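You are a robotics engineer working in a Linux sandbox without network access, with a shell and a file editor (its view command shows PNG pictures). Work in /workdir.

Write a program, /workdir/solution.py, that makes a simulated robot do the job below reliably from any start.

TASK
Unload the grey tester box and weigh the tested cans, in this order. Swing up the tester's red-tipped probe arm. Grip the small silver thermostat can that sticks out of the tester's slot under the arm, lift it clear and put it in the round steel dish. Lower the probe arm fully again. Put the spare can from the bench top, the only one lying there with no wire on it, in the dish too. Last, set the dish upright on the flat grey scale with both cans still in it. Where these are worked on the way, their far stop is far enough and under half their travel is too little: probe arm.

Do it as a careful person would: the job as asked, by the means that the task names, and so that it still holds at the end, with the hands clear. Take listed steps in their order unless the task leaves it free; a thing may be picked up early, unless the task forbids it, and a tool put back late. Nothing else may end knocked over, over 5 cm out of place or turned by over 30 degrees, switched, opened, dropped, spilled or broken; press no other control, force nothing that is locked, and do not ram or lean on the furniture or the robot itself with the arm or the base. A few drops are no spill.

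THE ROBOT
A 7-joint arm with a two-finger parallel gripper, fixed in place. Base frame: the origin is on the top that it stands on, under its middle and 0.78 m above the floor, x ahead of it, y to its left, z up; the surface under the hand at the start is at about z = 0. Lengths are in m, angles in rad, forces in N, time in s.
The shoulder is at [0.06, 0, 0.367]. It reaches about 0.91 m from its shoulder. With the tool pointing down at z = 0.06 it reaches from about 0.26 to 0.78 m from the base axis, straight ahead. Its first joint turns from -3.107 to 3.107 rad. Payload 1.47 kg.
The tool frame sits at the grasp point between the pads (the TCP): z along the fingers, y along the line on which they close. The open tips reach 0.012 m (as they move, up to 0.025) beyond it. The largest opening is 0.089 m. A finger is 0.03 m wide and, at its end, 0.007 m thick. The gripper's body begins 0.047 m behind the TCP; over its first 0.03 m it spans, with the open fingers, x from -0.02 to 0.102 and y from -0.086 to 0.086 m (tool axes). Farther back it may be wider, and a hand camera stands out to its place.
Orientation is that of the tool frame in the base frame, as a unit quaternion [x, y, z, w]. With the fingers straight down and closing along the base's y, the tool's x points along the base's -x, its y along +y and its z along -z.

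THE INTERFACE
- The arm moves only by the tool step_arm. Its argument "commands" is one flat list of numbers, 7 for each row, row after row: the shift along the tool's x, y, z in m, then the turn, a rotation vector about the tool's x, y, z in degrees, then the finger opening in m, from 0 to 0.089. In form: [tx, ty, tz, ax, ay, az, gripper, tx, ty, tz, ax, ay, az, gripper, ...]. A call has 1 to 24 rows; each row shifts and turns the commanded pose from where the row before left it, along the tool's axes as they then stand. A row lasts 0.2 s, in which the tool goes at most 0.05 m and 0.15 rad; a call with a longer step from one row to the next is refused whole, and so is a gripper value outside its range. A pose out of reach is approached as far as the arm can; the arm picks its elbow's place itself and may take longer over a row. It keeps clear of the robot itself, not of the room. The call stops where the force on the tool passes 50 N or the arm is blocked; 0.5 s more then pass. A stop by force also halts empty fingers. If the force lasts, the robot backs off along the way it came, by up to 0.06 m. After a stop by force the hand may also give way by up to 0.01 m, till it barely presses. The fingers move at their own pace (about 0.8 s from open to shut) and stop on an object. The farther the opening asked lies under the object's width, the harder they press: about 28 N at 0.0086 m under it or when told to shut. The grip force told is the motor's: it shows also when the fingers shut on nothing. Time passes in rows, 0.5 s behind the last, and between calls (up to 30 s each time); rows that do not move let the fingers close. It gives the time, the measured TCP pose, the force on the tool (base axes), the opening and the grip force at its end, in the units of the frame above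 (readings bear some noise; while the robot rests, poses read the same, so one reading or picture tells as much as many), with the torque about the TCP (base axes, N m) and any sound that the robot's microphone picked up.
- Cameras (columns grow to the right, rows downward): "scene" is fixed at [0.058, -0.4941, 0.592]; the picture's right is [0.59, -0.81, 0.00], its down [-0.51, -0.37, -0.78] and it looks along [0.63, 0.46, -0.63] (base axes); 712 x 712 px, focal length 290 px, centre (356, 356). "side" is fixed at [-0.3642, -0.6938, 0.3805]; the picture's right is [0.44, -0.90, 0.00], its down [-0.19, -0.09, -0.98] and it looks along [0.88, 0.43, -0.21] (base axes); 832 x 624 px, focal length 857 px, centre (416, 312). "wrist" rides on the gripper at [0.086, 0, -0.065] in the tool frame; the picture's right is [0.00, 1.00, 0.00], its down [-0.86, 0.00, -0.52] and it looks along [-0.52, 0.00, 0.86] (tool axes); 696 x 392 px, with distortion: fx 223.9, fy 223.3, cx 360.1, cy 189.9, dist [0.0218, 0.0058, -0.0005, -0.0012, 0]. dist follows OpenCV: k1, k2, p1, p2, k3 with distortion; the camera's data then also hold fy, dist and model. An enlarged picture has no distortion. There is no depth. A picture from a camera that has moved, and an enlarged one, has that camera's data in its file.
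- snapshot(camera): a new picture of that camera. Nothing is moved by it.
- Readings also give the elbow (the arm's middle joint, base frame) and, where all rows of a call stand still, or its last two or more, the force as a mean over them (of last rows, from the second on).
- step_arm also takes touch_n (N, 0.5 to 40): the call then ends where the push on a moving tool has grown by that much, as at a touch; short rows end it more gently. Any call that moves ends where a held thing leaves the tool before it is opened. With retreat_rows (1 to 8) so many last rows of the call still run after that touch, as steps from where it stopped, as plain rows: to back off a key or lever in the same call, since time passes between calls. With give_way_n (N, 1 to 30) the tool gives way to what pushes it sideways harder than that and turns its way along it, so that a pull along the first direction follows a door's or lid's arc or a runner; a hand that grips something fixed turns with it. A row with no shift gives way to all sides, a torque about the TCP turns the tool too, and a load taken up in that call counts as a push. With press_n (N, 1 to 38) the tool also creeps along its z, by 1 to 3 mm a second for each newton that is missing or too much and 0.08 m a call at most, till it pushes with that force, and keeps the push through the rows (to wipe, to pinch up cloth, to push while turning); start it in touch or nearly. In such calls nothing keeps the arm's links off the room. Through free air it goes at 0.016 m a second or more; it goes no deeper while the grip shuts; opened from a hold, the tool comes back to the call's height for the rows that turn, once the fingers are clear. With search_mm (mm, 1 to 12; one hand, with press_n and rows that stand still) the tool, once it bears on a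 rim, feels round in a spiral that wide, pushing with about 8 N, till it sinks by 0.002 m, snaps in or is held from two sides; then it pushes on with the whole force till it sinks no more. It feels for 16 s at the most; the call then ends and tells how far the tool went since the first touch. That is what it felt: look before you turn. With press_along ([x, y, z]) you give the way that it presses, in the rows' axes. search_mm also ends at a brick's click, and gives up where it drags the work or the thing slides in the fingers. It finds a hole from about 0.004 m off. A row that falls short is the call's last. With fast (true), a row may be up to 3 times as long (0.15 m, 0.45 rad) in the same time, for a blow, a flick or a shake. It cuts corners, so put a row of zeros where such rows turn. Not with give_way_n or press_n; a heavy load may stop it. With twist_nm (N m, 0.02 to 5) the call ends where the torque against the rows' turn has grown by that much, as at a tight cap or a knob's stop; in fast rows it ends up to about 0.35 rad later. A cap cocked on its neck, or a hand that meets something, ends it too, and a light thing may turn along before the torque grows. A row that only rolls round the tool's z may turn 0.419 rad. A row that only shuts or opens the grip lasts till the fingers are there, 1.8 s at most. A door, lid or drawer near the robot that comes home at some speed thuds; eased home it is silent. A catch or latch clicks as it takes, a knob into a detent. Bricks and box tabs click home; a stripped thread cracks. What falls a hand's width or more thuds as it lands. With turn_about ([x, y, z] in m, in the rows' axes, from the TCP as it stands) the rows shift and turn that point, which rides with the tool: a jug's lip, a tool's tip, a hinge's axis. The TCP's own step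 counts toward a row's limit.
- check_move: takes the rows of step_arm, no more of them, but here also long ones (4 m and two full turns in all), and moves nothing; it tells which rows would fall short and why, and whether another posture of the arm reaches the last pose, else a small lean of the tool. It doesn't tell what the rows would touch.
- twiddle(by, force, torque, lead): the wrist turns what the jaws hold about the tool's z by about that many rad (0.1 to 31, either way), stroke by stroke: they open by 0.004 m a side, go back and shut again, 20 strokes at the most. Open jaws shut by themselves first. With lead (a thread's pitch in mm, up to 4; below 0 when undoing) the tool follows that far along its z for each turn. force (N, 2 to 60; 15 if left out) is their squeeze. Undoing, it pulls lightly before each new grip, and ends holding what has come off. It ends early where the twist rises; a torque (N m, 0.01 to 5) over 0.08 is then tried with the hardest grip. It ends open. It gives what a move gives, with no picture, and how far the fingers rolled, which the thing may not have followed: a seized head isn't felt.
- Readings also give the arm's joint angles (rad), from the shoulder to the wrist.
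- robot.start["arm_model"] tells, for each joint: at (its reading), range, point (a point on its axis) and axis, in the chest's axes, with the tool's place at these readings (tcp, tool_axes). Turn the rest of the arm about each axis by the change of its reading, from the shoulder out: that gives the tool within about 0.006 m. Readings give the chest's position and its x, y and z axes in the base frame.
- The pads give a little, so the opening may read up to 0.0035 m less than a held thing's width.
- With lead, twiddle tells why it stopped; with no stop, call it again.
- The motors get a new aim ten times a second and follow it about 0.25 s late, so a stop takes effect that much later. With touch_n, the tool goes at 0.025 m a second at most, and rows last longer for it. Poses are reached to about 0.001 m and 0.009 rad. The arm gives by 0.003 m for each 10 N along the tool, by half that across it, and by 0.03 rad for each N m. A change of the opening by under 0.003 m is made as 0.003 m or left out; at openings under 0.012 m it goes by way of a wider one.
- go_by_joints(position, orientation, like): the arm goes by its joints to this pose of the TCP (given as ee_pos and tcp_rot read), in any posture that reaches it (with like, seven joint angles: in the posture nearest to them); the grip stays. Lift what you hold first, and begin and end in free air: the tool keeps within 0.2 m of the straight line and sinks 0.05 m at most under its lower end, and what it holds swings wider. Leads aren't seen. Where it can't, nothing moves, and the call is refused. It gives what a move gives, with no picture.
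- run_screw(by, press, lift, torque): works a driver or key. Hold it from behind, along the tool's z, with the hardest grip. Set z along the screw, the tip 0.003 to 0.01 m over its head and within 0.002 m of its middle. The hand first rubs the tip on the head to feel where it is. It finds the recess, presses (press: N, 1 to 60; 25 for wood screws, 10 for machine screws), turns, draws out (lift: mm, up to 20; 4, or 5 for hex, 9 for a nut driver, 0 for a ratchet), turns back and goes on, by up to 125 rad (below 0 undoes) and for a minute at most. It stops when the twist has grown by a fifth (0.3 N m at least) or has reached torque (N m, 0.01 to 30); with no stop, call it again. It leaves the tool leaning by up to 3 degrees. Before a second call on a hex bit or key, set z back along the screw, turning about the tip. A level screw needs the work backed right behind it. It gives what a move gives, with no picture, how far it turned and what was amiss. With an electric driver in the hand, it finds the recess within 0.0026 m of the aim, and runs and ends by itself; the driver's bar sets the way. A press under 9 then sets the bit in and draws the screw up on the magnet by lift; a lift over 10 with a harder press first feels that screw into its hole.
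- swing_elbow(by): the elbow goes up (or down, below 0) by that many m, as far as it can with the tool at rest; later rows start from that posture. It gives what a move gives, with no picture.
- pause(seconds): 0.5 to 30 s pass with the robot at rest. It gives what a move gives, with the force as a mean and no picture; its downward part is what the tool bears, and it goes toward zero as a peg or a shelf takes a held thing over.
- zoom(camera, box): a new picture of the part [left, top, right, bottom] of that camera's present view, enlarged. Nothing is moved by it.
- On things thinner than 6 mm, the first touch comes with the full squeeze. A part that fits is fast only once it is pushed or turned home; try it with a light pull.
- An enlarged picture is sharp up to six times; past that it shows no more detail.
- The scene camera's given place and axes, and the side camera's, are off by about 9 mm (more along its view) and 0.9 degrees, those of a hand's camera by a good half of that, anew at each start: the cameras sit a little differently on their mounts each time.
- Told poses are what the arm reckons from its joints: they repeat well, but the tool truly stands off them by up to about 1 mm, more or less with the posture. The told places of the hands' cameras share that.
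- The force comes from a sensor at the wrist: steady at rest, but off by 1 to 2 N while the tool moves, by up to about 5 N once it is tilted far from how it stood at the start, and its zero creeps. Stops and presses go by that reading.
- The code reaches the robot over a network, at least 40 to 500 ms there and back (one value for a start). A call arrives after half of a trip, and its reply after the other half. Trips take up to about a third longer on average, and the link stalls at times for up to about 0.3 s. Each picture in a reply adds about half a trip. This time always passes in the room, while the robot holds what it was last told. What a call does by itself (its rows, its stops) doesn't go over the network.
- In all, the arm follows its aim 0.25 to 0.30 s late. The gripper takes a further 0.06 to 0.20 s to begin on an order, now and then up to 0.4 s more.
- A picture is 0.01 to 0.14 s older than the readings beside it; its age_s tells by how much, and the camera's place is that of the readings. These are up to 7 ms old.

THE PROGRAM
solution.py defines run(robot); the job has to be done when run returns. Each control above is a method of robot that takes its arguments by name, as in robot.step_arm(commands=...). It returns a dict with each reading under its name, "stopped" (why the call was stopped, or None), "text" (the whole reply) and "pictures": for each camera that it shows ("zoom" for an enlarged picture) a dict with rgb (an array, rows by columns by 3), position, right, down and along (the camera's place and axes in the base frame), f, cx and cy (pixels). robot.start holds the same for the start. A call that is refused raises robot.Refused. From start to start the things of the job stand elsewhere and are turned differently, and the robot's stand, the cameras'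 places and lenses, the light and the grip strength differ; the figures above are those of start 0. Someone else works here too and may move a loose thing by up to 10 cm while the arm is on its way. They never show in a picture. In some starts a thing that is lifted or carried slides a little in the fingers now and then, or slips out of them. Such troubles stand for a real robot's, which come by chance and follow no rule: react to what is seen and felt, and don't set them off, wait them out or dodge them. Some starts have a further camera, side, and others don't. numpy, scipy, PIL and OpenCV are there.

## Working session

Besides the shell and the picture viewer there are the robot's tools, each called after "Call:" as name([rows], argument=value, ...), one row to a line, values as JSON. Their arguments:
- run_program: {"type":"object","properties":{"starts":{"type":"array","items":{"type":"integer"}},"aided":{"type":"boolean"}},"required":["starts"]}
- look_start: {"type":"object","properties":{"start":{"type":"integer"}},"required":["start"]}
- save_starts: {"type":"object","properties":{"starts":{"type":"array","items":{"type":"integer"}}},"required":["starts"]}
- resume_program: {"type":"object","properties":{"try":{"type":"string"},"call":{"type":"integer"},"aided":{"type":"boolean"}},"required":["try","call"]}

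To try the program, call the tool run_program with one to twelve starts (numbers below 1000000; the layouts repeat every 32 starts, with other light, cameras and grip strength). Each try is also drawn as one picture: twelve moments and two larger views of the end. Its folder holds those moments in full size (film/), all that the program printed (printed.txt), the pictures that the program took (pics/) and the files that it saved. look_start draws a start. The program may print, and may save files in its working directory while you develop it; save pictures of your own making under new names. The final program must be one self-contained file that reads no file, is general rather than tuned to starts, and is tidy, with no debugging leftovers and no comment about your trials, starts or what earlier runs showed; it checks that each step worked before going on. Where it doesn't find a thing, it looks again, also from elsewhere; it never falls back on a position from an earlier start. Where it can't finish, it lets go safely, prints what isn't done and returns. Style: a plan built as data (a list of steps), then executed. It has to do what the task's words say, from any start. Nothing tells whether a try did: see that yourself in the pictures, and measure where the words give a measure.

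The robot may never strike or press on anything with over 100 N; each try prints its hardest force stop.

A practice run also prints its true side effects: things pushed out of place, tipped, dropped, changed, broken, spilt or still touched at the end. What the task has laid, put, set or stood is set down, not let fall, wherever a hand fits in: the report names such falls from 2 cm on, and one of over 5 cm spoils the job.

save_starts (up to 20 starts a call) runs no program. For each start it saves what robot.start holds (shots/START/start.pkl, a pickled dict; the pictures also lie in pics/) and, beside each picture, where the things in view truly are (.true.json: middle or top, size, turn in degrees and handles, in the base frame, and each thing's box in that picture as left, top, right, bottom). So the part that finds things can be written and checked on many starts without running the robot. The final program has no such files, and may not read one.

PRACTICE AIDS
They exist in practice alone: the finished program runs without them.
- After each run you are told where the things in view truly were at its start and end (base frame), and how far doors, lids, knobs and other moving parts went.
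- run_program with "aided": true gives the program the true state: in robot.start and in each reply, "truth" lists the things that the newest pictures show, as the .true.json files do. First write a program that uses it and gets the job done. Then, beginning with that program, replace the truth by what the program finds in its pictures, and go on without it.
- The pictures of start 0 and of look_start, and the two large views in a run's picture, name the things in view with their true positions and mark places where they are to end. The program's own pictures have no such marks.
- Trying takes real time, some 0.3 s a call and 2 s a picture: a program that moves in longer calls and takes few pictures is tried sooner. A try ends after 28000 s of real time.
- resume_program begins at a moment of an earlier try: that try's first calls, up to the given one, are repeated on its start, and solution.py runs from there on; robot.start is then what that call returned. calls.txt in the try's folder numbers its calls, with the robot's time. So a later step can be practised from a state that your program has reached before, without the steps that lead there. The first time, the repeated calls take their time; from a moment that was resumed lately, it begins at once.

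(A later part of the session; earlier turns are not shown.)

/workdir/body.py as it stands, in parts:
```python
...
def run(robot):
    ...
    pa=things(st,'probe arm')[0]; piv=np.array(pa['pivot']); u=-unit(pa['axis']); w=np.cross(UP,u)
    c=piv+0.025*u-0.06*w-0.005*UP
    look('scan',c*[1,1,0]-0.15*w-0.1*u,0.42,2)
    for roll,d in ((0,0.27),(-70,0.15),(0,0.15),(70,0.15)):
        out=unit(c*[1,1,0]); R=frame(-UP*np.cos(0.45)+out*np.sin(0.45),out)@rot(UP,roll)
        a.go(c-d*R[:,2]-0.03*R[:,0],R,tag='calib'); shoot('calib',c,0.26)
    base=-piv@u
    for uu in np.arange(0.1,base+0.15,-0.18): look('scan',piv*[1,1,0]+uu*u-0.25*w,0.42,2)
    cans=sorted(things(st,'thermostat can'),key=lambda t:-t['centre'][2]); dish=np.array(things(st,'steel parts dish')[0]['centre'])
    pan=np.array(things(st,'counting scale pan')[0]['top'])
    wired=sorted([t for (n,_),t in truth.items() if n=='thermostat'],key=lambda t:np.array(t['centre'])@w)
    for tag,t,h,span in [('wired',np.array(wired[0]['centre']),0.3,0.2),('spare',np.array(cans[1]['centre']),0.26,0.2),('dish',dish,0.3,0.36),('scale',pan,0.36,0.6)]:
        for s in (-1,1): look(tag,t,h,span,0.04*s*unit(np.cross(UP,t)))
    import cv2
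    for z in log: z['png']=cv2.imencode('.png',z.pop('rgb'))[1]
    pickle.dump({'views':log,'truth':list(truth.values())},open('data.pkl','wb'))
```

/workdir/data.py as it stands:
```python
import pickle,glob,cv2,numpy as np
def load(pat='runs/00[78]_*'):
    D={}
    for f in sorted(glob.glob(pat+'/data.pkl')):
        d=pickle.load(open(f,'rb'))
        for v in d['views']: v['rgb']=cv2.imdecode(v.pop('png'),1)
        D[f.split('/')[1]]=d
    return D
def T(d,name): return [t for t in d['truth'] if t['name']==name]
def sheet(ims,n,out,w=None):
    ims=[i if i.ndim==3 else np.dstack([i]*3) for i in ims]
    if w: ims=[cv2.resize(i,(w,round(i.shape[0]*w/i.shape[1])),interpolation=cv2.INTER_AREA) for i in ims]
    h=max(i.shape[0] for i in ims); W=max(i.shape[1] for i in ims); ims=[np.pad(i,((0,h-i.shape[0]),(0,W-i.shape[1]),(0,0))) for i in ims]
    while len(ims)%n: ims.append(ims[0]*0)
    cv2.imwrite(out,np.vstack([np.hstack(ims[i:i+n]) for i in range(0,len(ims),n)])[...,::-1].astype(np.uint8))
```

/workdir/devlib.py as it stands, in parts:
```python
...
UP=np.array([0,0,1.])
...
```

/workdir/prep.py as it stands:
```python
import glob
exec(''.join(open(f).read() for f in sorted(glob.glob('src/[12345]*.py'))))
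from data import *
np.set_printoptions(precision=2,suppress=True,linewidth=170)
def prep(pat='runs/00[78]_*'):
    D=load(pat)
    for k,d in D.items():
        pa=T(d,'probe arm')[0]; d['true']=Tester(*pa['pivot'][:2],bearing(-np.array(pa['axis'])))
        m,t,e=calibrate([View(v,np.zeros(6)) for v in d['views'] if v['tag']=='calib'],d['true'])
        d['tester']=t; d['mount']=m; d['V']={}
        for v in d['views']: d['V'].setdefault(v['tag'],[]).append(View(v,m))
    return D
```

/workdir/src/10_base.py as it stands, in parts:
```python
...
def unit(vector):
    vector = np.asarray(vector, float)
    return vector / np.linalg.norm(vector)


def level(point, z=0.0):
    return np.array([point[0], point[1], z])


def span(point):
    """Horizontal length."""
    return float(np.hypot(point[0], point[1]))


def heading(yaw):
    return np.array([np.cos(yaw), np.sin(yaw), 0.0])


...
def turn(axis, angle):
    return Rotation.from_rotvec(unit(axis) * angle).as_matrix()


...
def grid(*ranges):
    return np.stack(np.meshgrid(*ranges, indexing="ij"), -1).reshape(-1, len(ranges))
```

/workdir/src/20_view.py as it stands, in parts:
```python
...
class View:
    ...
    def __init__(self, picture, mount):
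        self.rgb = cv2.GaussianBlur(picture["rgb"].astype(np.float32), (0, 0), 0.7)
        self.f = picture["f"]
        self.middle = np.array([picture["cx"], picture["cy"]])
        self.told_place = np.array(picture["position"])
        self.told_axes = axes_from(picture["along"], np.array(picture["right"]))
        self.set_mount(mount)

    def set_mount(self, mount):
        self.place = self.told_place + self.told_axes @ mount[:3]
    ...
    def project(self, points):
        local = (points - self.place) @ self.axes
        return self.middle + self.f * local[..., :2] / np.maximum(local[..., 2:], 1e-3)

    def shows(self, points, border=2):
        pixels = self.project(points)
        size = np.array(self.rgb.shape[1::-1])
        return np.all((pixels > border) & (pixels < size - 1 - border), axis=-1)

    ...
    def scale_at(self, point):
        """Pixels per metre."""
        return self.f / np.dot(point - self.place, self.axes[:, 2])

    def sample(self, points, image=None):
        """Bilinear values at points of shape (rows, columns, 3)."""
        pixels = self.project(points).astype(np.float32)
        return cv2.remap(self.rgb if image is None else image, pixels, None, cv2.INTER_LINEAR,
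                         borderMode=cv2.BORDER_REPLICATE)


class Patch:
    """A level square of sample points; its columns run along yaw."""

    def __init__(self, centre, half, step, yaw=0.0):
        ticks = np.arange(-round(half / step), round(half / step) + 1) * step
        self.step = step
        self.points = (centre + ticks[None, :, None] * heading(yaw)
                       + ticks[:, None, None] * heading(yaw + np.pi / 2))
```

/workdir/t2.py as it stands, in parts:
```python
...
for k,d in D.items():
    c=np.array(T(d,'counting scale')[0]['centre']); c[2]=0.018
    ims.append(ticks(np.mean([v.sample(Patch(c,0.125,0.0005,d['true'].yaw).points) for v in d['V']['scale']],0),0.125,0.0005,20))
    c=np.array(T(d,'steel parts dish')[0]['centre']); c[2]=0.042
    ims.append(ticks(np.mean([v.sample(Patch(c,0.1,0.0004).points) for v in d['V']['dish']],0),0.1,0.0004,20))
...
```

View /workdir/v/a.jpg

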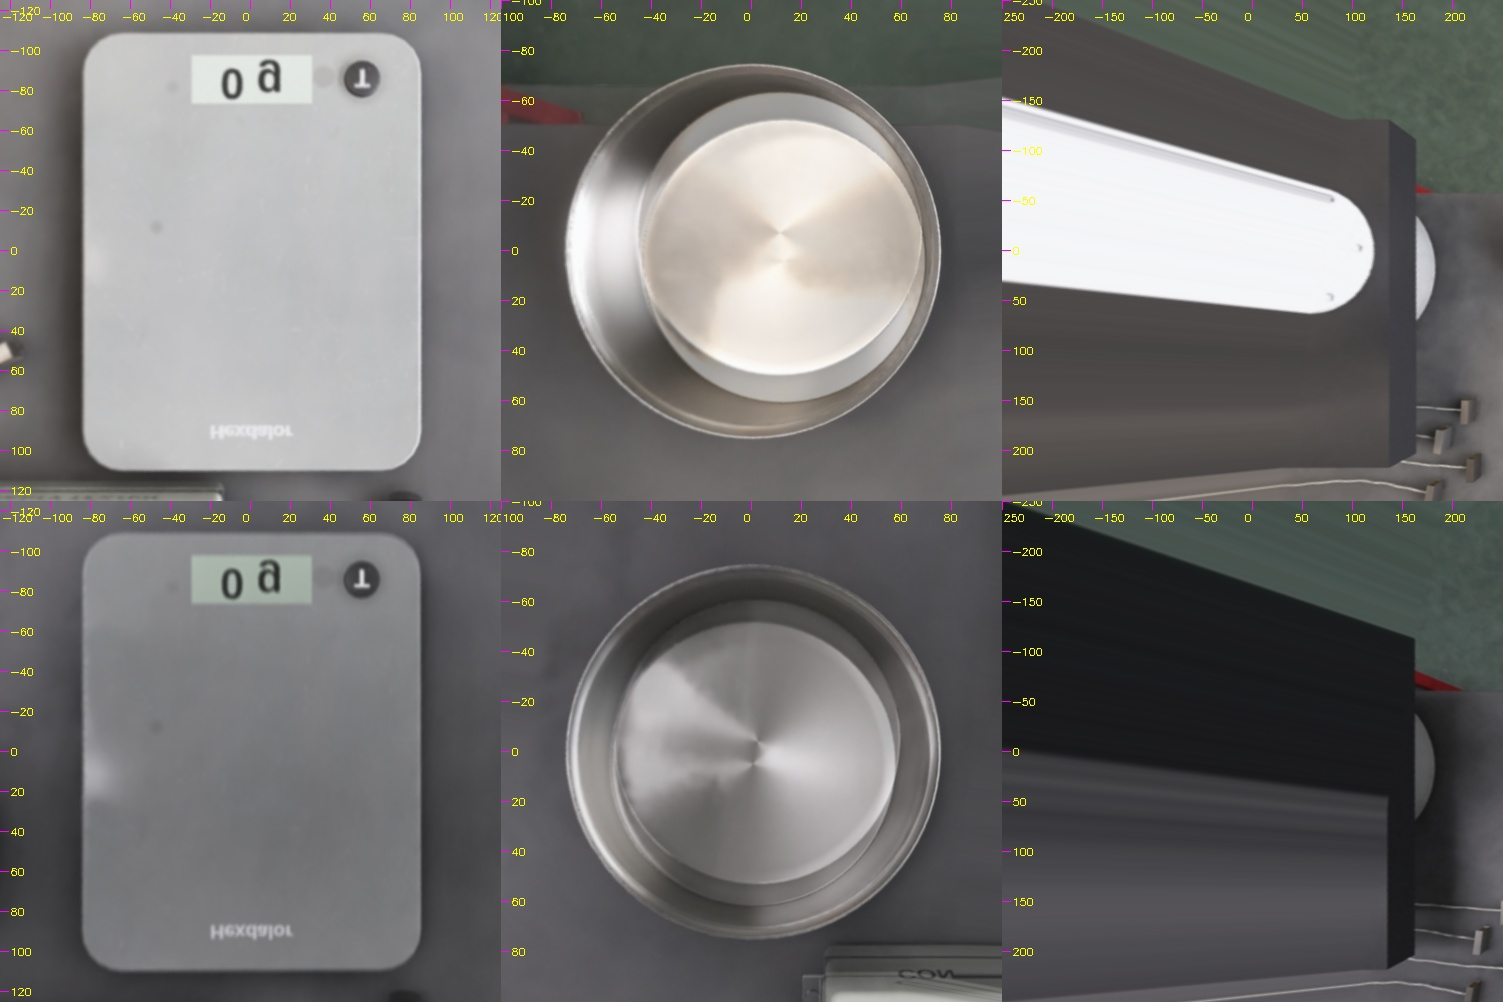

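```bash
cd /workdir
cat > src/40_outline.py <<'E'
# ---------------------------------------------------------------- finding things by their edges

# A thing's pose; its place is the middle of its foot. Score: how well its edges show, 0 to about 1.
Found = namedtuple("Found", "shape place yaw score")


class Shape:
    """A thing's edges as short strokes: four sides of its top, and those of a box's walls."""

    def __init__(self, sides, height, yaws, step, size=None):
        self.sides, self.height, self.yaws, self.step, self.size = sides, height, yaws, step, size
        self.strokes = np.concatenate(sides)
        self.faces = np.tile(UP, (len(self.strokes), 2, 1))
        if size is not None:
            self.add_walls()

    def add_walls(self):
        corners = rectangle(*self.size[:2])
        for index in range(4):
            before, here, after = corners[index - 1], corners[index], corners[(index + 1) % 4]
            wall, last_wall = unit(np.cross(after - here, UP)), unit(np.cross(here - before, UP))
            for start, end, faces in ((here, after, (wall, wall)),
                                      (here, here + self.height * UP, (wall, last_wall))):
                strokes = line_strokes(start, end, 0.002)
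                self.strokes = np.concatenate([self.strokes, strokes])
                self.faces = np.concatenate([self.faces, np.tile(faces, (len(strokes), 1, 1))])


def rectangle(length, width, z=0.0):
    return np.array([[x * length / 2, y * width / 2, z] for x, y in ((-1, -1), (1, -1), (1, 1), (-1, 1))])


def line_strokes(start, end, every, trim=0.0007):
    way = unit(end - start)
    points = np.linspace(start + trim * way, end - trim * way, round(np.linalg.norm(end - start) / every) + 1)
    return np.stack([points[:-1], points[1:]], 1)


def box_sides(length, width, height, every, trim=0.0007):
    corners = rectangle(length, width, height)
    return [line_strokes(corners[index - 1], corners[index], every, trim) for index in range(4)]


def ring_sides(radius, height):
    points = np.array([radius * heading(yaw) + height * UP for yaw in np.linspace(0, 2 * np.pi, 161)])
    return np.split(np.stack([points[:-1], points[1:]], 1), 4)


def can_shape(length, width, height):
    return Shape(box_sides(length, width, height, 0.001), height, np.arange(0, np.pi, np.pi / 20), 0.001,
                 (length, width, height))


CANS = [can_shape(0.03, 0.009, 0.018), can_shape(0.03, 0.018, 0.009)]
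DISH = Shape(ring_sides(0.0745, 0.041), 0.042, [0.0], 0.002)
SCALE = Shape(box_sides(0.17, 0.22, 0.018, 0.003, 0.018), 0.018, np.arange(0, np.pi, np.pi / 72), 0.003)


def edge_field(rgb, blur):
    """Edge direction at doubled angle, two channels; about 1 long at an edge, 0 where it is smooth."""
    image = np.log(cv2.GaussianBlur(rgb, (0, 0), blur) + 25)
    slope = cv2.Sobel(image, -1, 1, 0) + 1j * cv2.Sobel(image, -1, 0, 1)
    tensor = (slope ** 2).mean(-1)
    size = np.abs(tensor)
    faint = 5 * np.median(size) + (0.05 / blur) ** 2
    field = tensor / (0.6 * size + 0.6 * cv2.GaussianBlur(size, (0, 0), 2 * blur) + faint)
    return np.dstack([field.real, field.imag]).astype(np.float32)


def sweep(view, shape, centre, half, count):
    """The best places of a shape's top within half of centre, on centre's level."""
    reach = np.abs(shape.strokes[..., :2]).max() * 1.5
    points = Patch(centre + shape.height * UP, half + reach, shape.step).points
    shown = view.shows(points)
    if shown.sum() < 100:
        return []
    left, top, width, height = cv2.boundingRect(shown.astype(np.uint8))
    points, shown = (array[top:top + height, left:left + width] for array in (points, shown))
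    field = edge_field(view.sample(points), 0.7) * shown[..., None]
    field = cv2.split(cv2.GaussianBlur(field, (0, 0), 0.6))
    radius = int(reach / shape.step) + 1
    best, best_yaw = np.zeros(shown.shape, np.float32), np.zeros(shown.shape)
    for yaw in shape.yaws:
        total = 0
        for side in shape.sides:
            ends = (side[..., 0] + 1j * side[..., 1]) * np.exp(1j * yaw) / shape.step
            middle, way = ends.mean(1), ends[:, 1] - ends[:, 0]
            kernel = np.zeros((2 * radius + 1,) * 2, complex)
            cells = tuple(np.round(part).astype(int) + radius for part in (middle.imag, middle.real))
            np.add.at(kernel, cells, -(way / abs(way)) ** 2 / len(side))
            response = sum(cv2.filter2D(channel, -1, part.astype(np.float32), borderType=cv2.BORDER_CONSTANT)
                           for channel, part in zip(field, (kernel.real, kernel.imag)))
            total = total + np.sqrt(np.maximum(response, 0)) / 4
        best_yaw[total > best] = yaw
        best = np.maximum(best, total)
    best[np.abs(points - centre)[..., :2].max(-1) > half] = 0
    peaks = np.argwhere((best == cv2.dilate(best, np.ones((11, 11)))) & (best > 0.3))
    found = [Found(shape, level(points[r, c], centre[2]), best_yaw[r, c], best[r, c] ** 2) for r, c in peaks]
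    return sorted(found, key=lambda thing: -thing.score)[:count]


def edge_match(view, guess, poses):
    """How well the edges show in a view for each pose (shift in x and y, turn) about a guess."""
    shape = guess.shape
    eye = (view.place - guess.place - shape.strokes.mean(1)[:, None] @ turn(UP, guess.yaw).T)
    facing = ((shape.faces @ turn(UP, guess.yaw).T) * eye).sum(-1) / np.linalg.norm(eye, axis=-1)
    strokes = shape.strokes[facing.max(1) > 0.12]
    turns = Rotation.from_euler("z", guess.yaw + poses[:, 2]).as_matrix()
    points = np.einsum("pij,sej->psei", turns, strokes) + guess.place + (poses * (1, 1, 0))[:, None, None]
    ends = view.project(points)
    way = (ends[:, :, 1] - ends[:, :, 0]) @ (1, 1j)
    field = view.sample(points.mean(2), view.edges(guess.place)) @ (1, 1j)
    on_top = strokes[:, :, 2].min(1) > shape.height - 0.002
    weight = abs(way) * np.where(on_top, 1.0, 0.5) / abs(way).mean(1, keepdims=True)
    match = -(field * np.conj(way / abs(way)) ** 2).real * view.shows(points.mean(2))
    return (match * weight).sum(1) / weight.sum(1)


def refine(views, guess, slack=0.004):
    """The pose near a guess whose edges fit all views best."""
    twist = 0.0 if len(guess.shape.yaws) == 1 else 1.3 * guess.shape.yaws[1]
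    for shrink in (1, 0.3, 0.1):
        ticks = np.linspace(-1, 1, 11 if shrink == 1 else 7) * shrink
        poses = grid(ticks * slack, ticks * slack, np.unique(ticks * twist))
        scores = np.mean([edge_match(view, guess, poses) for view in views], 0)
        x, y, yaw = poses[scores.argmax()]
        guess = Found(guess.shape, guess.place + (x, y, 0), guess.yaw + yaw, float(scores.max()))
    return guess


def best_fit(views, shape, centre, half, count=2):
    guesses = [guess for view in views for guess in sweep(view, shape, centre, half, count)]
    return max((refine(views, guess) for guess in guesses), key=lambda thing: thing.score, default=None)


def wire_strength(view, can):
    """How clearly a thin bright line leaves the middle of either long side of a can."""
    along, strengths = np.linspace(0.008, 0.03, 23), []
    for side in (-1, 1):
        for offset, slant in grid(np.arange(-0.004, 0.0041, 0.0007), np.arange(-0.5, 0.51, 0.1)):
            way = heading(can.yaw + side * np.pi / 2 + slant)
            line = can.place + offset * heading(can.yaw) + along[:, None] * way + 0.006 * UP
            across = np.array([-1, 0, 1])[:, None, None] * 0.0022 * np.cross(UP, way)
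            left, middle, right = np.log(view.sample(line + across).mean(-1) + 25)
            strengths.append(np.percentile(middle - np.maximum(left, right), 30))
    return max(strengths)


def scale_pan(views, scale):
    """The middle of the weighing pan, which lies away from the end with the dark tare button."""
    def button(sign):
        axes = turn(UP, scale.yaw) * sign
        spots = [Patch(scale.place + axes @ (x, -0.086, 0) + scale.shape.height * UP, 0.006, 0.001).points
                 for x in (0.055, -0.055)]
        return np.mean([np.log(np.median(view.sample(spots[1])) / (np.median(view.sample(spots[0])) + 1) + 1e-3)
                        for view in views])

    sign = max((1, -1), key=button)
    return scale.place + sign * 0.018 * heading(scale.yaw + np.pi / 2) + scale.shape.height * UP, button(sign)


E
python3 - <<'E'
s=open('/workdir/src/20_view.py').read()
s=s.replace('''        self.set_mount(mount)

    def set_mount''','''        self.fields = {}
        self.set_mount(mount)

    def set_mount''')
s=s.replace('''

class Patch''','''
    def edges(self, point):
        """The picture's edge field, smoothed over about half a millimetre at this point."""
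        blur = max(0.7, round(0.0005 * self.scale_at(point) * 2) / 2)
        if blur not in self.fields:
            self.fields[blur] = edge_field(self.rgb, blur)
        return self.fields[blur]


class Patch''')
open('/workdir/src/20_view.py','w').write(s)
E
cat > t3.py <<'E'
from prep import *
import time
D=prep()
def err(f,t): 
    return f"{span(f.place-np.array(t['centre']))*1000:.1f}mm {((np.degrees(f.yaw)-t['yaw']+90)%180-90):.1f}d s{f.score:.2f}"
for k,d in D.items():
    V=d['V']; print('==',k); t0=time.time()
    for name,shape,tag in (('steel parts dish',DISH,'dish'),('counting scale',SCALE,'scale')):
        t=T(d,name)[0]; c=level(t['centre']); good=[];bad=[]
        for v in V['survey']+V['scan']:
            for f in sweep(v,shape,np.array([0.55,0,0]),0.65,3): (good if span(f.place-c)<0.01 else bad).append(round(float(f.score),2))
        f=best_fit(V[tag],shape,c+0.01,0.1)
        print(' ',tag,'good',good,'bad',sorted(bad)[-3:],'fine',err(f,t), (lambda p:(round(span(p[0]-T(d,'counting scale pan')[0]['top'])*1000,1),round(float(p[1]),2)))(scale_pan(V[tag],f)) if tag=='scale' else '',round(time.time()-t0,1))
    cans=sorted(T(d,'thermostat can'),key=lambda t:t['centre'][2]); t=cans[0]; c=level(t['centre'])
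    wired=[level(x['centre']) for x in T(d,'thermostat')]
    good=[];bad=[];wi=[]
    for v in V['scan']:
        for f in sweep(v,CANS[0],np.array([0.55,0,0]),0.65,10):
            g=refine([v],f,0.002); w=wire_strength(v,g)
            (good if span(f.place-c)<0.006 else wi if min(span(f.place-x) for x in wired)<0.006 else bad).append((round(float(f.score),2),round(g.score,2),round(float(w),2)))
    print('  can good',good,'\n  wired',wi[:6],'\n  bad',sorted(bad)[-5:],round(time.time()-t0,1))
    for tag,tt in (('spare',t),('wired',min(T(d,'thermostat'),key=lambda x:np.dot(x['centre'],d['true'].back)))):
        print('  ',tag,[(err(f,tt),[round(float(wire_strength(v,f)),2) for v in V[tag]]) for f in [best_fit(V[tag],s,level(tt['centre'])+(0.003,0.003,0),0.02) for s in CANS] if f],round(time.time()-t0,1))
E
python3 t3.py
```

```text
== 007_start0
  dish good [0.72, 0.75, 0.73, 0.38, 0.69, 0.21] bad [0.43, 0.44, 0.68] fine 2.0mm -53.0d s0.37  1.6
  scale good [0.98] bad [0.68, 0.72, 0.88] fine 4.7mm -0.3d s0.56 (4.9, 0.5) 26.9
  can good [(0.82, 0.74, -0.0), (0.82, 0.71, -0.0)] 
  wired [(0.8, 0.76, 0.22), (0.58, 0.61, 0.23), (0.53, 0.6, 0.28), (0.49, 0.46, 0.23), (0.48, 0.54, 0.18), (0.77, 0.77, 0.27)] 
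  bad [(0.55, 0.46, -0.0), (0.6, 0.54, -0.0), (0.64, 0.57, -0.0), (0.65, 0.58, -0.0), (0.65, 0.58, -0.0)] 54.4
   spare [('0.9mm -0.2d s0.97', [-0.0, -0.0]), ('6.4mm -1.7d s0.35', [-0.01, -0.0])] 57.1
   wired [('0.8mm -0.0d s1.02', [0.64, 0.59]), ('21.5mm -89.7d s0.51', [0.01, -0.0])] 59.4
== 007_start5
  dish good [0.8, 0.5, 0.48, 0.82, 0.79, 0.64] bad [0.46, 0.48, 0.51] fine 6.9mm 63.0d s0.40  1.1
  scale good [0.92, 0.96, 0.97, 0.91] bad [0.48, 0.49, 0.5] fine 5.6mm -0.1d s0.58 (5.6, 0.64) 23.3
  can good [(0.67, 0.74, -0.0), (0.74, 0.77, -0.0), (0.7, 0.77, -0.0)] 
  wired [(0.69, 0.76, 0.21), (0.58, 0.66, 0.28)] 
  bad [(0.56, 0.48, -0.0), (0.56, 0.58, -0.0), (0.56, 0.62, 0.0), (0.56, 0.63, -0.0), (0.64, 0.59, -0.0)] 40.6
   spare [('1.2mm -0.2d s1.05', [-0.01, -0.01]), ('4.9mm -1.8d s0.42', [-0.01, -0.01])] 43.1
   wired [('2.0mm 0.3d s0.77', [0.49, 0.41]), ('1.1mm 4.7d s0.38', [0.43, 0.41])] 45.7
== 007_start6
  dish good [0.77, 0.66, 0.78, 0.75, 0.74, 0.42] bad [0.43, 0.44, 0.46] fine 3.5mm 12.0d s0.41  1.3
  scale good [0.94, 0.97, 0.93, 0.3, 0.94] bad [0.62, 0.63, 0.64] fine 4.9mm -0.1d s0.66 (4.9, 0.59) 23.3
  can good [(0.78, 0.81, -0.0), (0.84, 0.85, -0.0)] 
  wired [(0.84, 0.76, 0.42), (0.68, 0.76, 0.46), (0.63, 0.7, 0.42), (0.58, 0.65, 0.3), (0.57, 0.69, 0.41), (0.82, 0.75, 0.43)] 
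  bad [(0.53, 0.36, -0.01), (0.59, 0.49, 0.0), (0.6, 0.52, 0.0), (0.6, 0.56, 0.01), (0.62, 0.53, -0.0)] 45.2
   spare [('1.5mm -0.8d s0.80', [-0.0, -0.01]), ('2.7mm 0.8d s0.49', [-0.0, -0.01])] 48.1
   wired [('1.5mm -0.0d s0.98', [0.51, 0.53]), ('0.9mm 1.1d s0.42', [0.54, 0.52])] 50.8
== 008_start11
  dish good [0.38, 0.3, 0.48, 0.57, 0.76] bad [0.33, 0.33, 0.34] fine 3.3mm -13.0d s0.43  1.3
  scale good [0.94, 0.97, 0.93, 0.93] bad [0.49, 0.5, 0.5] fine 2.4mm 0.0d s0.66 (2.4, 0.68) 21.8
  can good [(0.84, 0.85, -0.0), (0.83, 0.91, 0.0), (0.83, 0.89, -0.0)] 
  wired [(0.79, 0.69, 0.08), (0.73, 0.78, 0.41), (0.66, 0.69, 0.29), (0.61, 0.67, 0.25)] 
  bad [(0.53, 0.49, -0.0), (0.58, 0.44, -0.0), (0.59, 0.41, 0.0), (0.59, 0.62, -0.0), (0.64, 0.54, -0.0)] 40.6
   spare [('0.9mm 0.3d s1.16', [-0.0, -0.0]), ('2.6mm 0.3d s0.46', [-0.0, -0.0])] 42.8
   wired [('0.7mm -0.0d s0.95', [0.7, 0.72]), ('4.3mm 2.7d s0.42', [0.4, 0.35])] 45.7
== 008_start15
  dish good [0.71, 0.7, 0.74, 0.73, 0.48, 0.72] bad [0.51, 0.53, 0.54] fine 3.5mm 79.0d s0.43  1.2
  scale good [0.95, 0.97, 0.92, 0.92] bad [0.49, 0.57, 0.58] fine 4.2mm 0.1d s0.59 (4.1, 0.54) 22.1
  can good [(0.7, 0.89, -0.0), (0.75, 0.91, -0.0), (0.73, 0.88, -0.0)] 
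  wired [(0.8, 0.82, 0.26), (0.6, 0.8, 0.39), (0.44, 0.65, 0.39), (0.44, 0.67, 0.27), (0.44, 0.69, 0.37)] 
  bad [(0.53, 0.53, -0.0), (0.56, 0.46, 0.0), (0.56, 0.51, 0.0), (0.6, 0.46, -0.0), (0.72, 0.67, -0.0)] 42.7
   spare [('1.0mm 0.1d s1.03', [-0.0, 0.0]), ('2.1mm 0.1d s0.41', [-0.0, -0.0])] 45.8
   wired [('0.3mm -0.0d s0.83', [0.48, 0.48]), ('3.4mm 11.4d s0.36', [0.26, 0.56])] 48.6
== 008_start16
  dish good [0.75, 0.81, 0.77, 0.75, 0.23, 0.75, 0.24] bad [0.37, 0.39, 0.39] fine 2.9mm 9.0d s0.35  1.0
  scale good [0.96, 0.96, 0.95, 0.38, 0.93, 0.33] bad [0.59, 0.6, 0.6] fine 3.0mm -0.1d s0.58 (2.9, 0.6) 20.7
  can good [(0.86, 0.82, -0.0), (0.86, 0.83, -0.0), (0.84, 0.99, -0.0)] 
  wired [(0.8, 0.79, 0.41), (0.67, 0.84, 0.29), (0.61, 0.7, 0.32), (0.54, 0.68, 0.41), (0.49, 0.68, 0.4)] 
  bad [(0.51, 0.48, 0.0), (0.53, 0.44, -0.01), (0.55, 0.41, -0.0), (0.58, 0.45, -0.0), (0.63, 0.62, 0.0)] 39.0
   spare [('0.6mm 0.2d s1.10', [-0.0, -0.0]), ('13.6mm 0.2d s0.59', [-0.0, -0.0])] 40.9
   wired [('0.9mm -0.0d s0.98', [0.47, 0.56]), ('2.7mm 11.3d s0.36', [0.38, 0.53])] 43.6
== 008_start2
  dish good [0.57, 0.8, 0.78, 0.35, 0.76, 0.22] bad [0.47, 0.55, 0.7] fine 4.0mm 45.0d s0.33  1.3
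  scale good [0.98, 0.33, 0.91, 0.3] bad [0.61, 0.69, 0.84] fine 5.8mm -0.3d s0.54 (5.5, 0.68) 23.9
  can good [(0.79, 0.79, -0.0), (0.82, 0.81, -0.0)] 
  wired [(0.74, 0.73, 0.35), (0.6, 0.77, 0.31), (0.5, 0.6, 0.35), (0.48, 0.68, 0.34), (0.48, 0.7, 0.42), (0.77, 0.74, 0.27)] 
  bad [(0.56, 0.47, -0.0), (0.56, 0.62, -0.0), (0.57, 0.53, 0.0), (0.58, 0.46, 0.0), (0.58, 0.52, 0.0)] 50.0
   spare [('0.7mm -0.4d s0.99', [-0.01, -0.0]), ('9.5mm 0.4d s0.28', [-0.0, -0.01])] 52.6
   wired [('1.2mm 0.3d s0.91', [0.56, 0.52]), ('1.2mm -0.0d s0.46', [0.53, 0.47])] 55.4
== 008_start3
  dish good [0.6, 0.35, 0.5, 0.77, 0.75, 0.7] bad [0.43, 0.52, 0.54] fine 5.1mm -70.0d s0.43  1.2
  scale good [0.94, 0.94, 0.95, 0.52] bad [0.46, 0.5, 0.62] fine 4.3mm -0.5d s0.63 (4.5, 0.41) 21.3
  can good [(0.61, 0.8, -0.0)] 
  wired [(0.72, 0.6, 0.01), (0.68, 0.78, 0.11)] 
  bad [(0.57, 0.59, 0.0), (0.6, 0.43, -0.0), (0.6, 0.51, -0.0), (0.62, 0.59, -0.0), (0.66, 0.61, 0.0)] 39.5
   spare [('1.1mm -0.6d s0.87', [-0.0, -0.0]), ('7.2mm -3.7d s0.30', [-0.0, -0.0])] 42.2
   wired [('0.9mm -0.4d s0.87', [0.68, 0.49]), ('2.2mm 8.6d s0.35', [0.66, 0.49])] 45.1
== 008_start4
  dish good [0.68, 0.76, 0.77, 0.76, 0.79, 0.53] bad [0.43, 0.45, 0.49] fine 6.4mm 24.0d s0.38  1.2
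  scale good [0.47, 0.38, 0.95, 0.34] bad [0.73, 0.74, 0.75] fine 5.0mm 0.0d s0.57 (5.0, 0.37) 24.0
  can good [(0.82, 0.88, -0.0), (0.79, 0.92, -0.0)] 
  wired [(0.73, 0.64, 0.31), (0.55, 0.69, 0.27), (0.5, 0.5, 0.31), (0.46, 0.58, 0.31), (0.69, 0.83, 0.36), (0.59, 0.69, 0.5)] 
  bad [(0.55, 0.52, -0.0), (0.55, 0.67, -0.01), (0.57, 0.32, -0.0), (0.57, 0.62, 0.02), (0.58, 0.41, -0.0)] 49.5
   spare [('1.4mm 0.3d s0.99', [-0.01, -0.0]), ('2.7mm -1.2d s0.33', [-0.0, -0.0])] 51.9
   wired [('1.1mm 0.3d s0.96', [0.65, 0.71]), ('21.0mm 89.9d s0.54', [-0.0, -0.0])] 53.9
```

```bash
cd /workdir
python3 - <<'E'
s=open('/workdir/src/40_outline.py').read()
s=s.replace('np.arange(0, np.pi, np.pi / 72), 0.003)','np.arange(0, np.pi, np.pi / 48), 0.005)')
a=s.index('def wire_strength'); b=s.index('def scale_pan')
s=s[:a]+'''def wire_strength(view, can):
    """How clearly a thin bright line leaves the middle of either long side of a can."""
    side, offset, slant = grid([-1, 1], np.arange(-0.004, 0.0041, 0.0007), np.arange(-0.5, 0.51, 0.1)).T
    ways = np.array([heading(yaw) for yaw in can.yaw + side * np.pi / 2 + slant])[:, None]
    roots = can.place + 0.006 * UP + offset[:, None, None] * heading(can.yaw)
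    lines = roots + np.linspace(0.008, 0.04, 33)[:, None] * ways
    left, middle, right = (np.log(view.sample(lines + shift * np.cross(UP, ways)).mean(-1) + 25)
                           for shift in (-0.0022, 0, 0.0022))
    ridge = middle - np.maximum(left, right)
    return float(max(np.percentile(part, 30, axis=1).max() for part in (ridge[:, :20], ridge[:, 10:])))


'''+s[b:]
open('/workdir/src/40_outline.py','w').write(s)
E
sed -i 's/shape,c+0.01,0.1)/shape,c+(0.01,0.01,0),0.1)/' t3.py; python3 t3.py | grep -v '^  wired\|^  bad\|can good' | cut -c1-170
```

```text
== 007_start0
  dish good [0.72, 0.75, 0.73, 0.38, 0.69, 0.21] bad [0.43, 0.44, 0.68] fine 1.6mm -53.0d s0.73  1.3
  scale good [0.93] bad [0.68, 0.68, 0.87] fine 0.6mm -0.2d s1.02 (1.0, 0.67) 10.0
   spare [('0.9mm -0.2d s0.97', [-0.0, -0.0]), ('6.4mm -1.7d s0.35', [-0.0, -0.0])] 38.0
   wired [('0.8mm -0.0d s1.02', [0.65, 0.61]), ('21.5mm -89.7d s0.51', [0.02, 0.02])] 40.2
== 007_start5
  dish good [0.8, 0.5, 0.48, 0.82, 0.79, 0.64] bad [0.46, 0.48, 0.51] fine 2.4mm 63.0d s0.85  1.2
  scale good [0.91, 0.94, 0.94, 0.92] bad [0.41, 0.45, 0.48] fine 2.1mm -0.2d s0.93 (2.1, 0.67) 8.4
   spare [('1.2mm -0.2d s1.05', [-0.01, -0.01]), ('4.9mm -1.8d s0.42', [-0.0, -0.01])] 27.9
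   wired [('2.0mm 0.3d s0.77', [0.6, 0.59]), ('1.1mm 4.7d s0.38', [0.62, 0.52])] 30.3
== 007_start6
  dish good [0.77, 0.66, 0.78, 0.75, 0.74, 0.42] bad [0.43, 0.44, 0.46] fine 1.5mm 12.0d s0.69  1.3
  scale good [0.93, 0.95, 0.95, 0.3, 0.92] bad [0.53, 0.53, 0.65] fine 2.1mm 0.0d s1.03 (2.1, 0.61) 11.6
   spare [('1.5mm -0.8d s0.80', [-0.0, -0.0]), ('2.7mm 0.8d s0.49', [-0.0, -0.0])] 35.3
   wired [('1.5mm -0.0d s0.98', [0.62, 0.57]), ('0.9mm 1.1d s0.42', [0.61, 0.51])] 37.7
== 008_start11
  dish good [0.38, 0.3, 0.48, 0.57, 0.76] bad [0.33, 0.33, 0.34] fine 1.4mm -13.0d s0.79  1.1
  scale good [0.96, 0.98, 0.96, 0.94] bad [0.47, 0.49, 0.53] fine 0.9mm 0.0d s1.02 (0.9, 0.72) 8.4
   spare [('0.9mm 0.3d s1.16', [-0.0, -0.0]), ('2.6mm 0.3d s0.46', [0.0, -0.0])] 25.7
   wired [('0.7mm -0.0d s0.95', [0.78, 0.74]), ('4.3mm 2.7d s0.42', [0.73, 0.5])] 28.1
== 008_start15
  dish good [0.71, 0.7, 0.74, 0.73, 0.48, 0.72] bad [0.51, 0.53, 0.54] fine 2.1mm 79.0d s0.82  1.0
  scale good [0.92, 1.0, 0.92, 0.93] bad [0.5, 0.5, 0.5] fine 0.6mm 0.0d s0.95 (0.6, 0.68) 8.2
   spare [('1.0mm 0.1d s1.03', [-0.0, 0.0]), ('2.1mm 0.1d s0.41', [-0.0, 0.0])] 25.4
   wired [('0.3mm -0.0d s0.83', [0.56, 0.57]), ('3.4mm 11.4d s0.36', [0.54, 0.6])] 27.7
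== 008_start16
  dish good [0.75, 0.81, 0.77, 0.75, 0.23, 0.75, 0.24] bad [0.37, 0.39, 0.39] fine 1.6mm 9.0d s0.74  1.2
  scale good [0.97, 1.01, 0.95, 0.38, 0.96, 0.34] bad [0.5, 0.53, 0.63] fine 0.5mm -0.2d s1.04 (0.5, 0.61) 9.0
   spare [('0.6mm 0.2d s1.10', [-0.0, -0.0]), ('13.6mm 0.2d s0.59', [-0.0, -0.0])] 29.3
   wired [('0.9mm -0.0d s0.98', [0.59, 0.59]), ('2.7mm 11.3d s0.36', [0.57, 0.6])] 32.1
== 008_start2
  dish good [0.57, 0.8, 0.78, 0.35, 0.76, 0.22] bad [0.47, 0.55, 0.7] fine 1.4mm 45.0d s0.80  1.3
  scale good [0.93, 0.31, 0.86, 0.29] bad [0.64, 0.74, 0.84] fine 1.9mm -0.3d s0.92 (1.7, 0.7) 11.0
   spare [('0.7mm -0.4d s0.99', [-0.0, -0.0]), ('9.5mm 0.4d s0.28', [0.0, -0.0])] 42.1
   wired [('1.2mm 0.3d s0.91', [0.59, 0.54]), ('1.2mm -0.0d s0.46', [0.56, 0.49])] 45.0
== 008_start3
  dish good [0.6, 0.35, 0.5, 0.77, 0.75, 0.7] bad [0.43, 0.52, 0.54] fine 1.8mm -70.0d s0.84  1.2
  scale good [0.94, 0.96, 0.95, 0.52] bad [0.44, 0.44, 0.46] fine 1.0mm -0.5d s1.00 (1.1, 0.65) 9.8
   spare [('1.1mm -0.6d s0.87', [-0.0, -0.0]), ('7.2mm -3.7d s0.30', [0.0, -0.0])] 30.1
   wired [('0.9mm -0.4d s0.87', [0.68, 0.61]), ('2.2mm 8.6d s0.35', [0.69, 0.71])] 32.9
== 008_start4
  dish good [0.68, 0.76, 0.77, 0.76, 0.79, 0.53] bad [0.43, 0.45, 0.49] fine 1.9mm 24.0d s0.82  1.4
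  scale good [0.48, 0.38, 0.92, 0.34] bad [0.59, 0.66, 0.7] fine 1.4mm 0.0d s0.96 (1.4, 0.65) 11.5
   spare [('1.4mm 0.3d s0.99', [-0.0, -0.0]), ('2.7mm -1.2d s0.33', [-0.0, -0.0])] 41.9
   wired [('1.1mm 0.3d s0.96', [0.67, 0.7]), ('21.0mm 89.9d s0.54', [-0.0, -0.0])] 44.2
```

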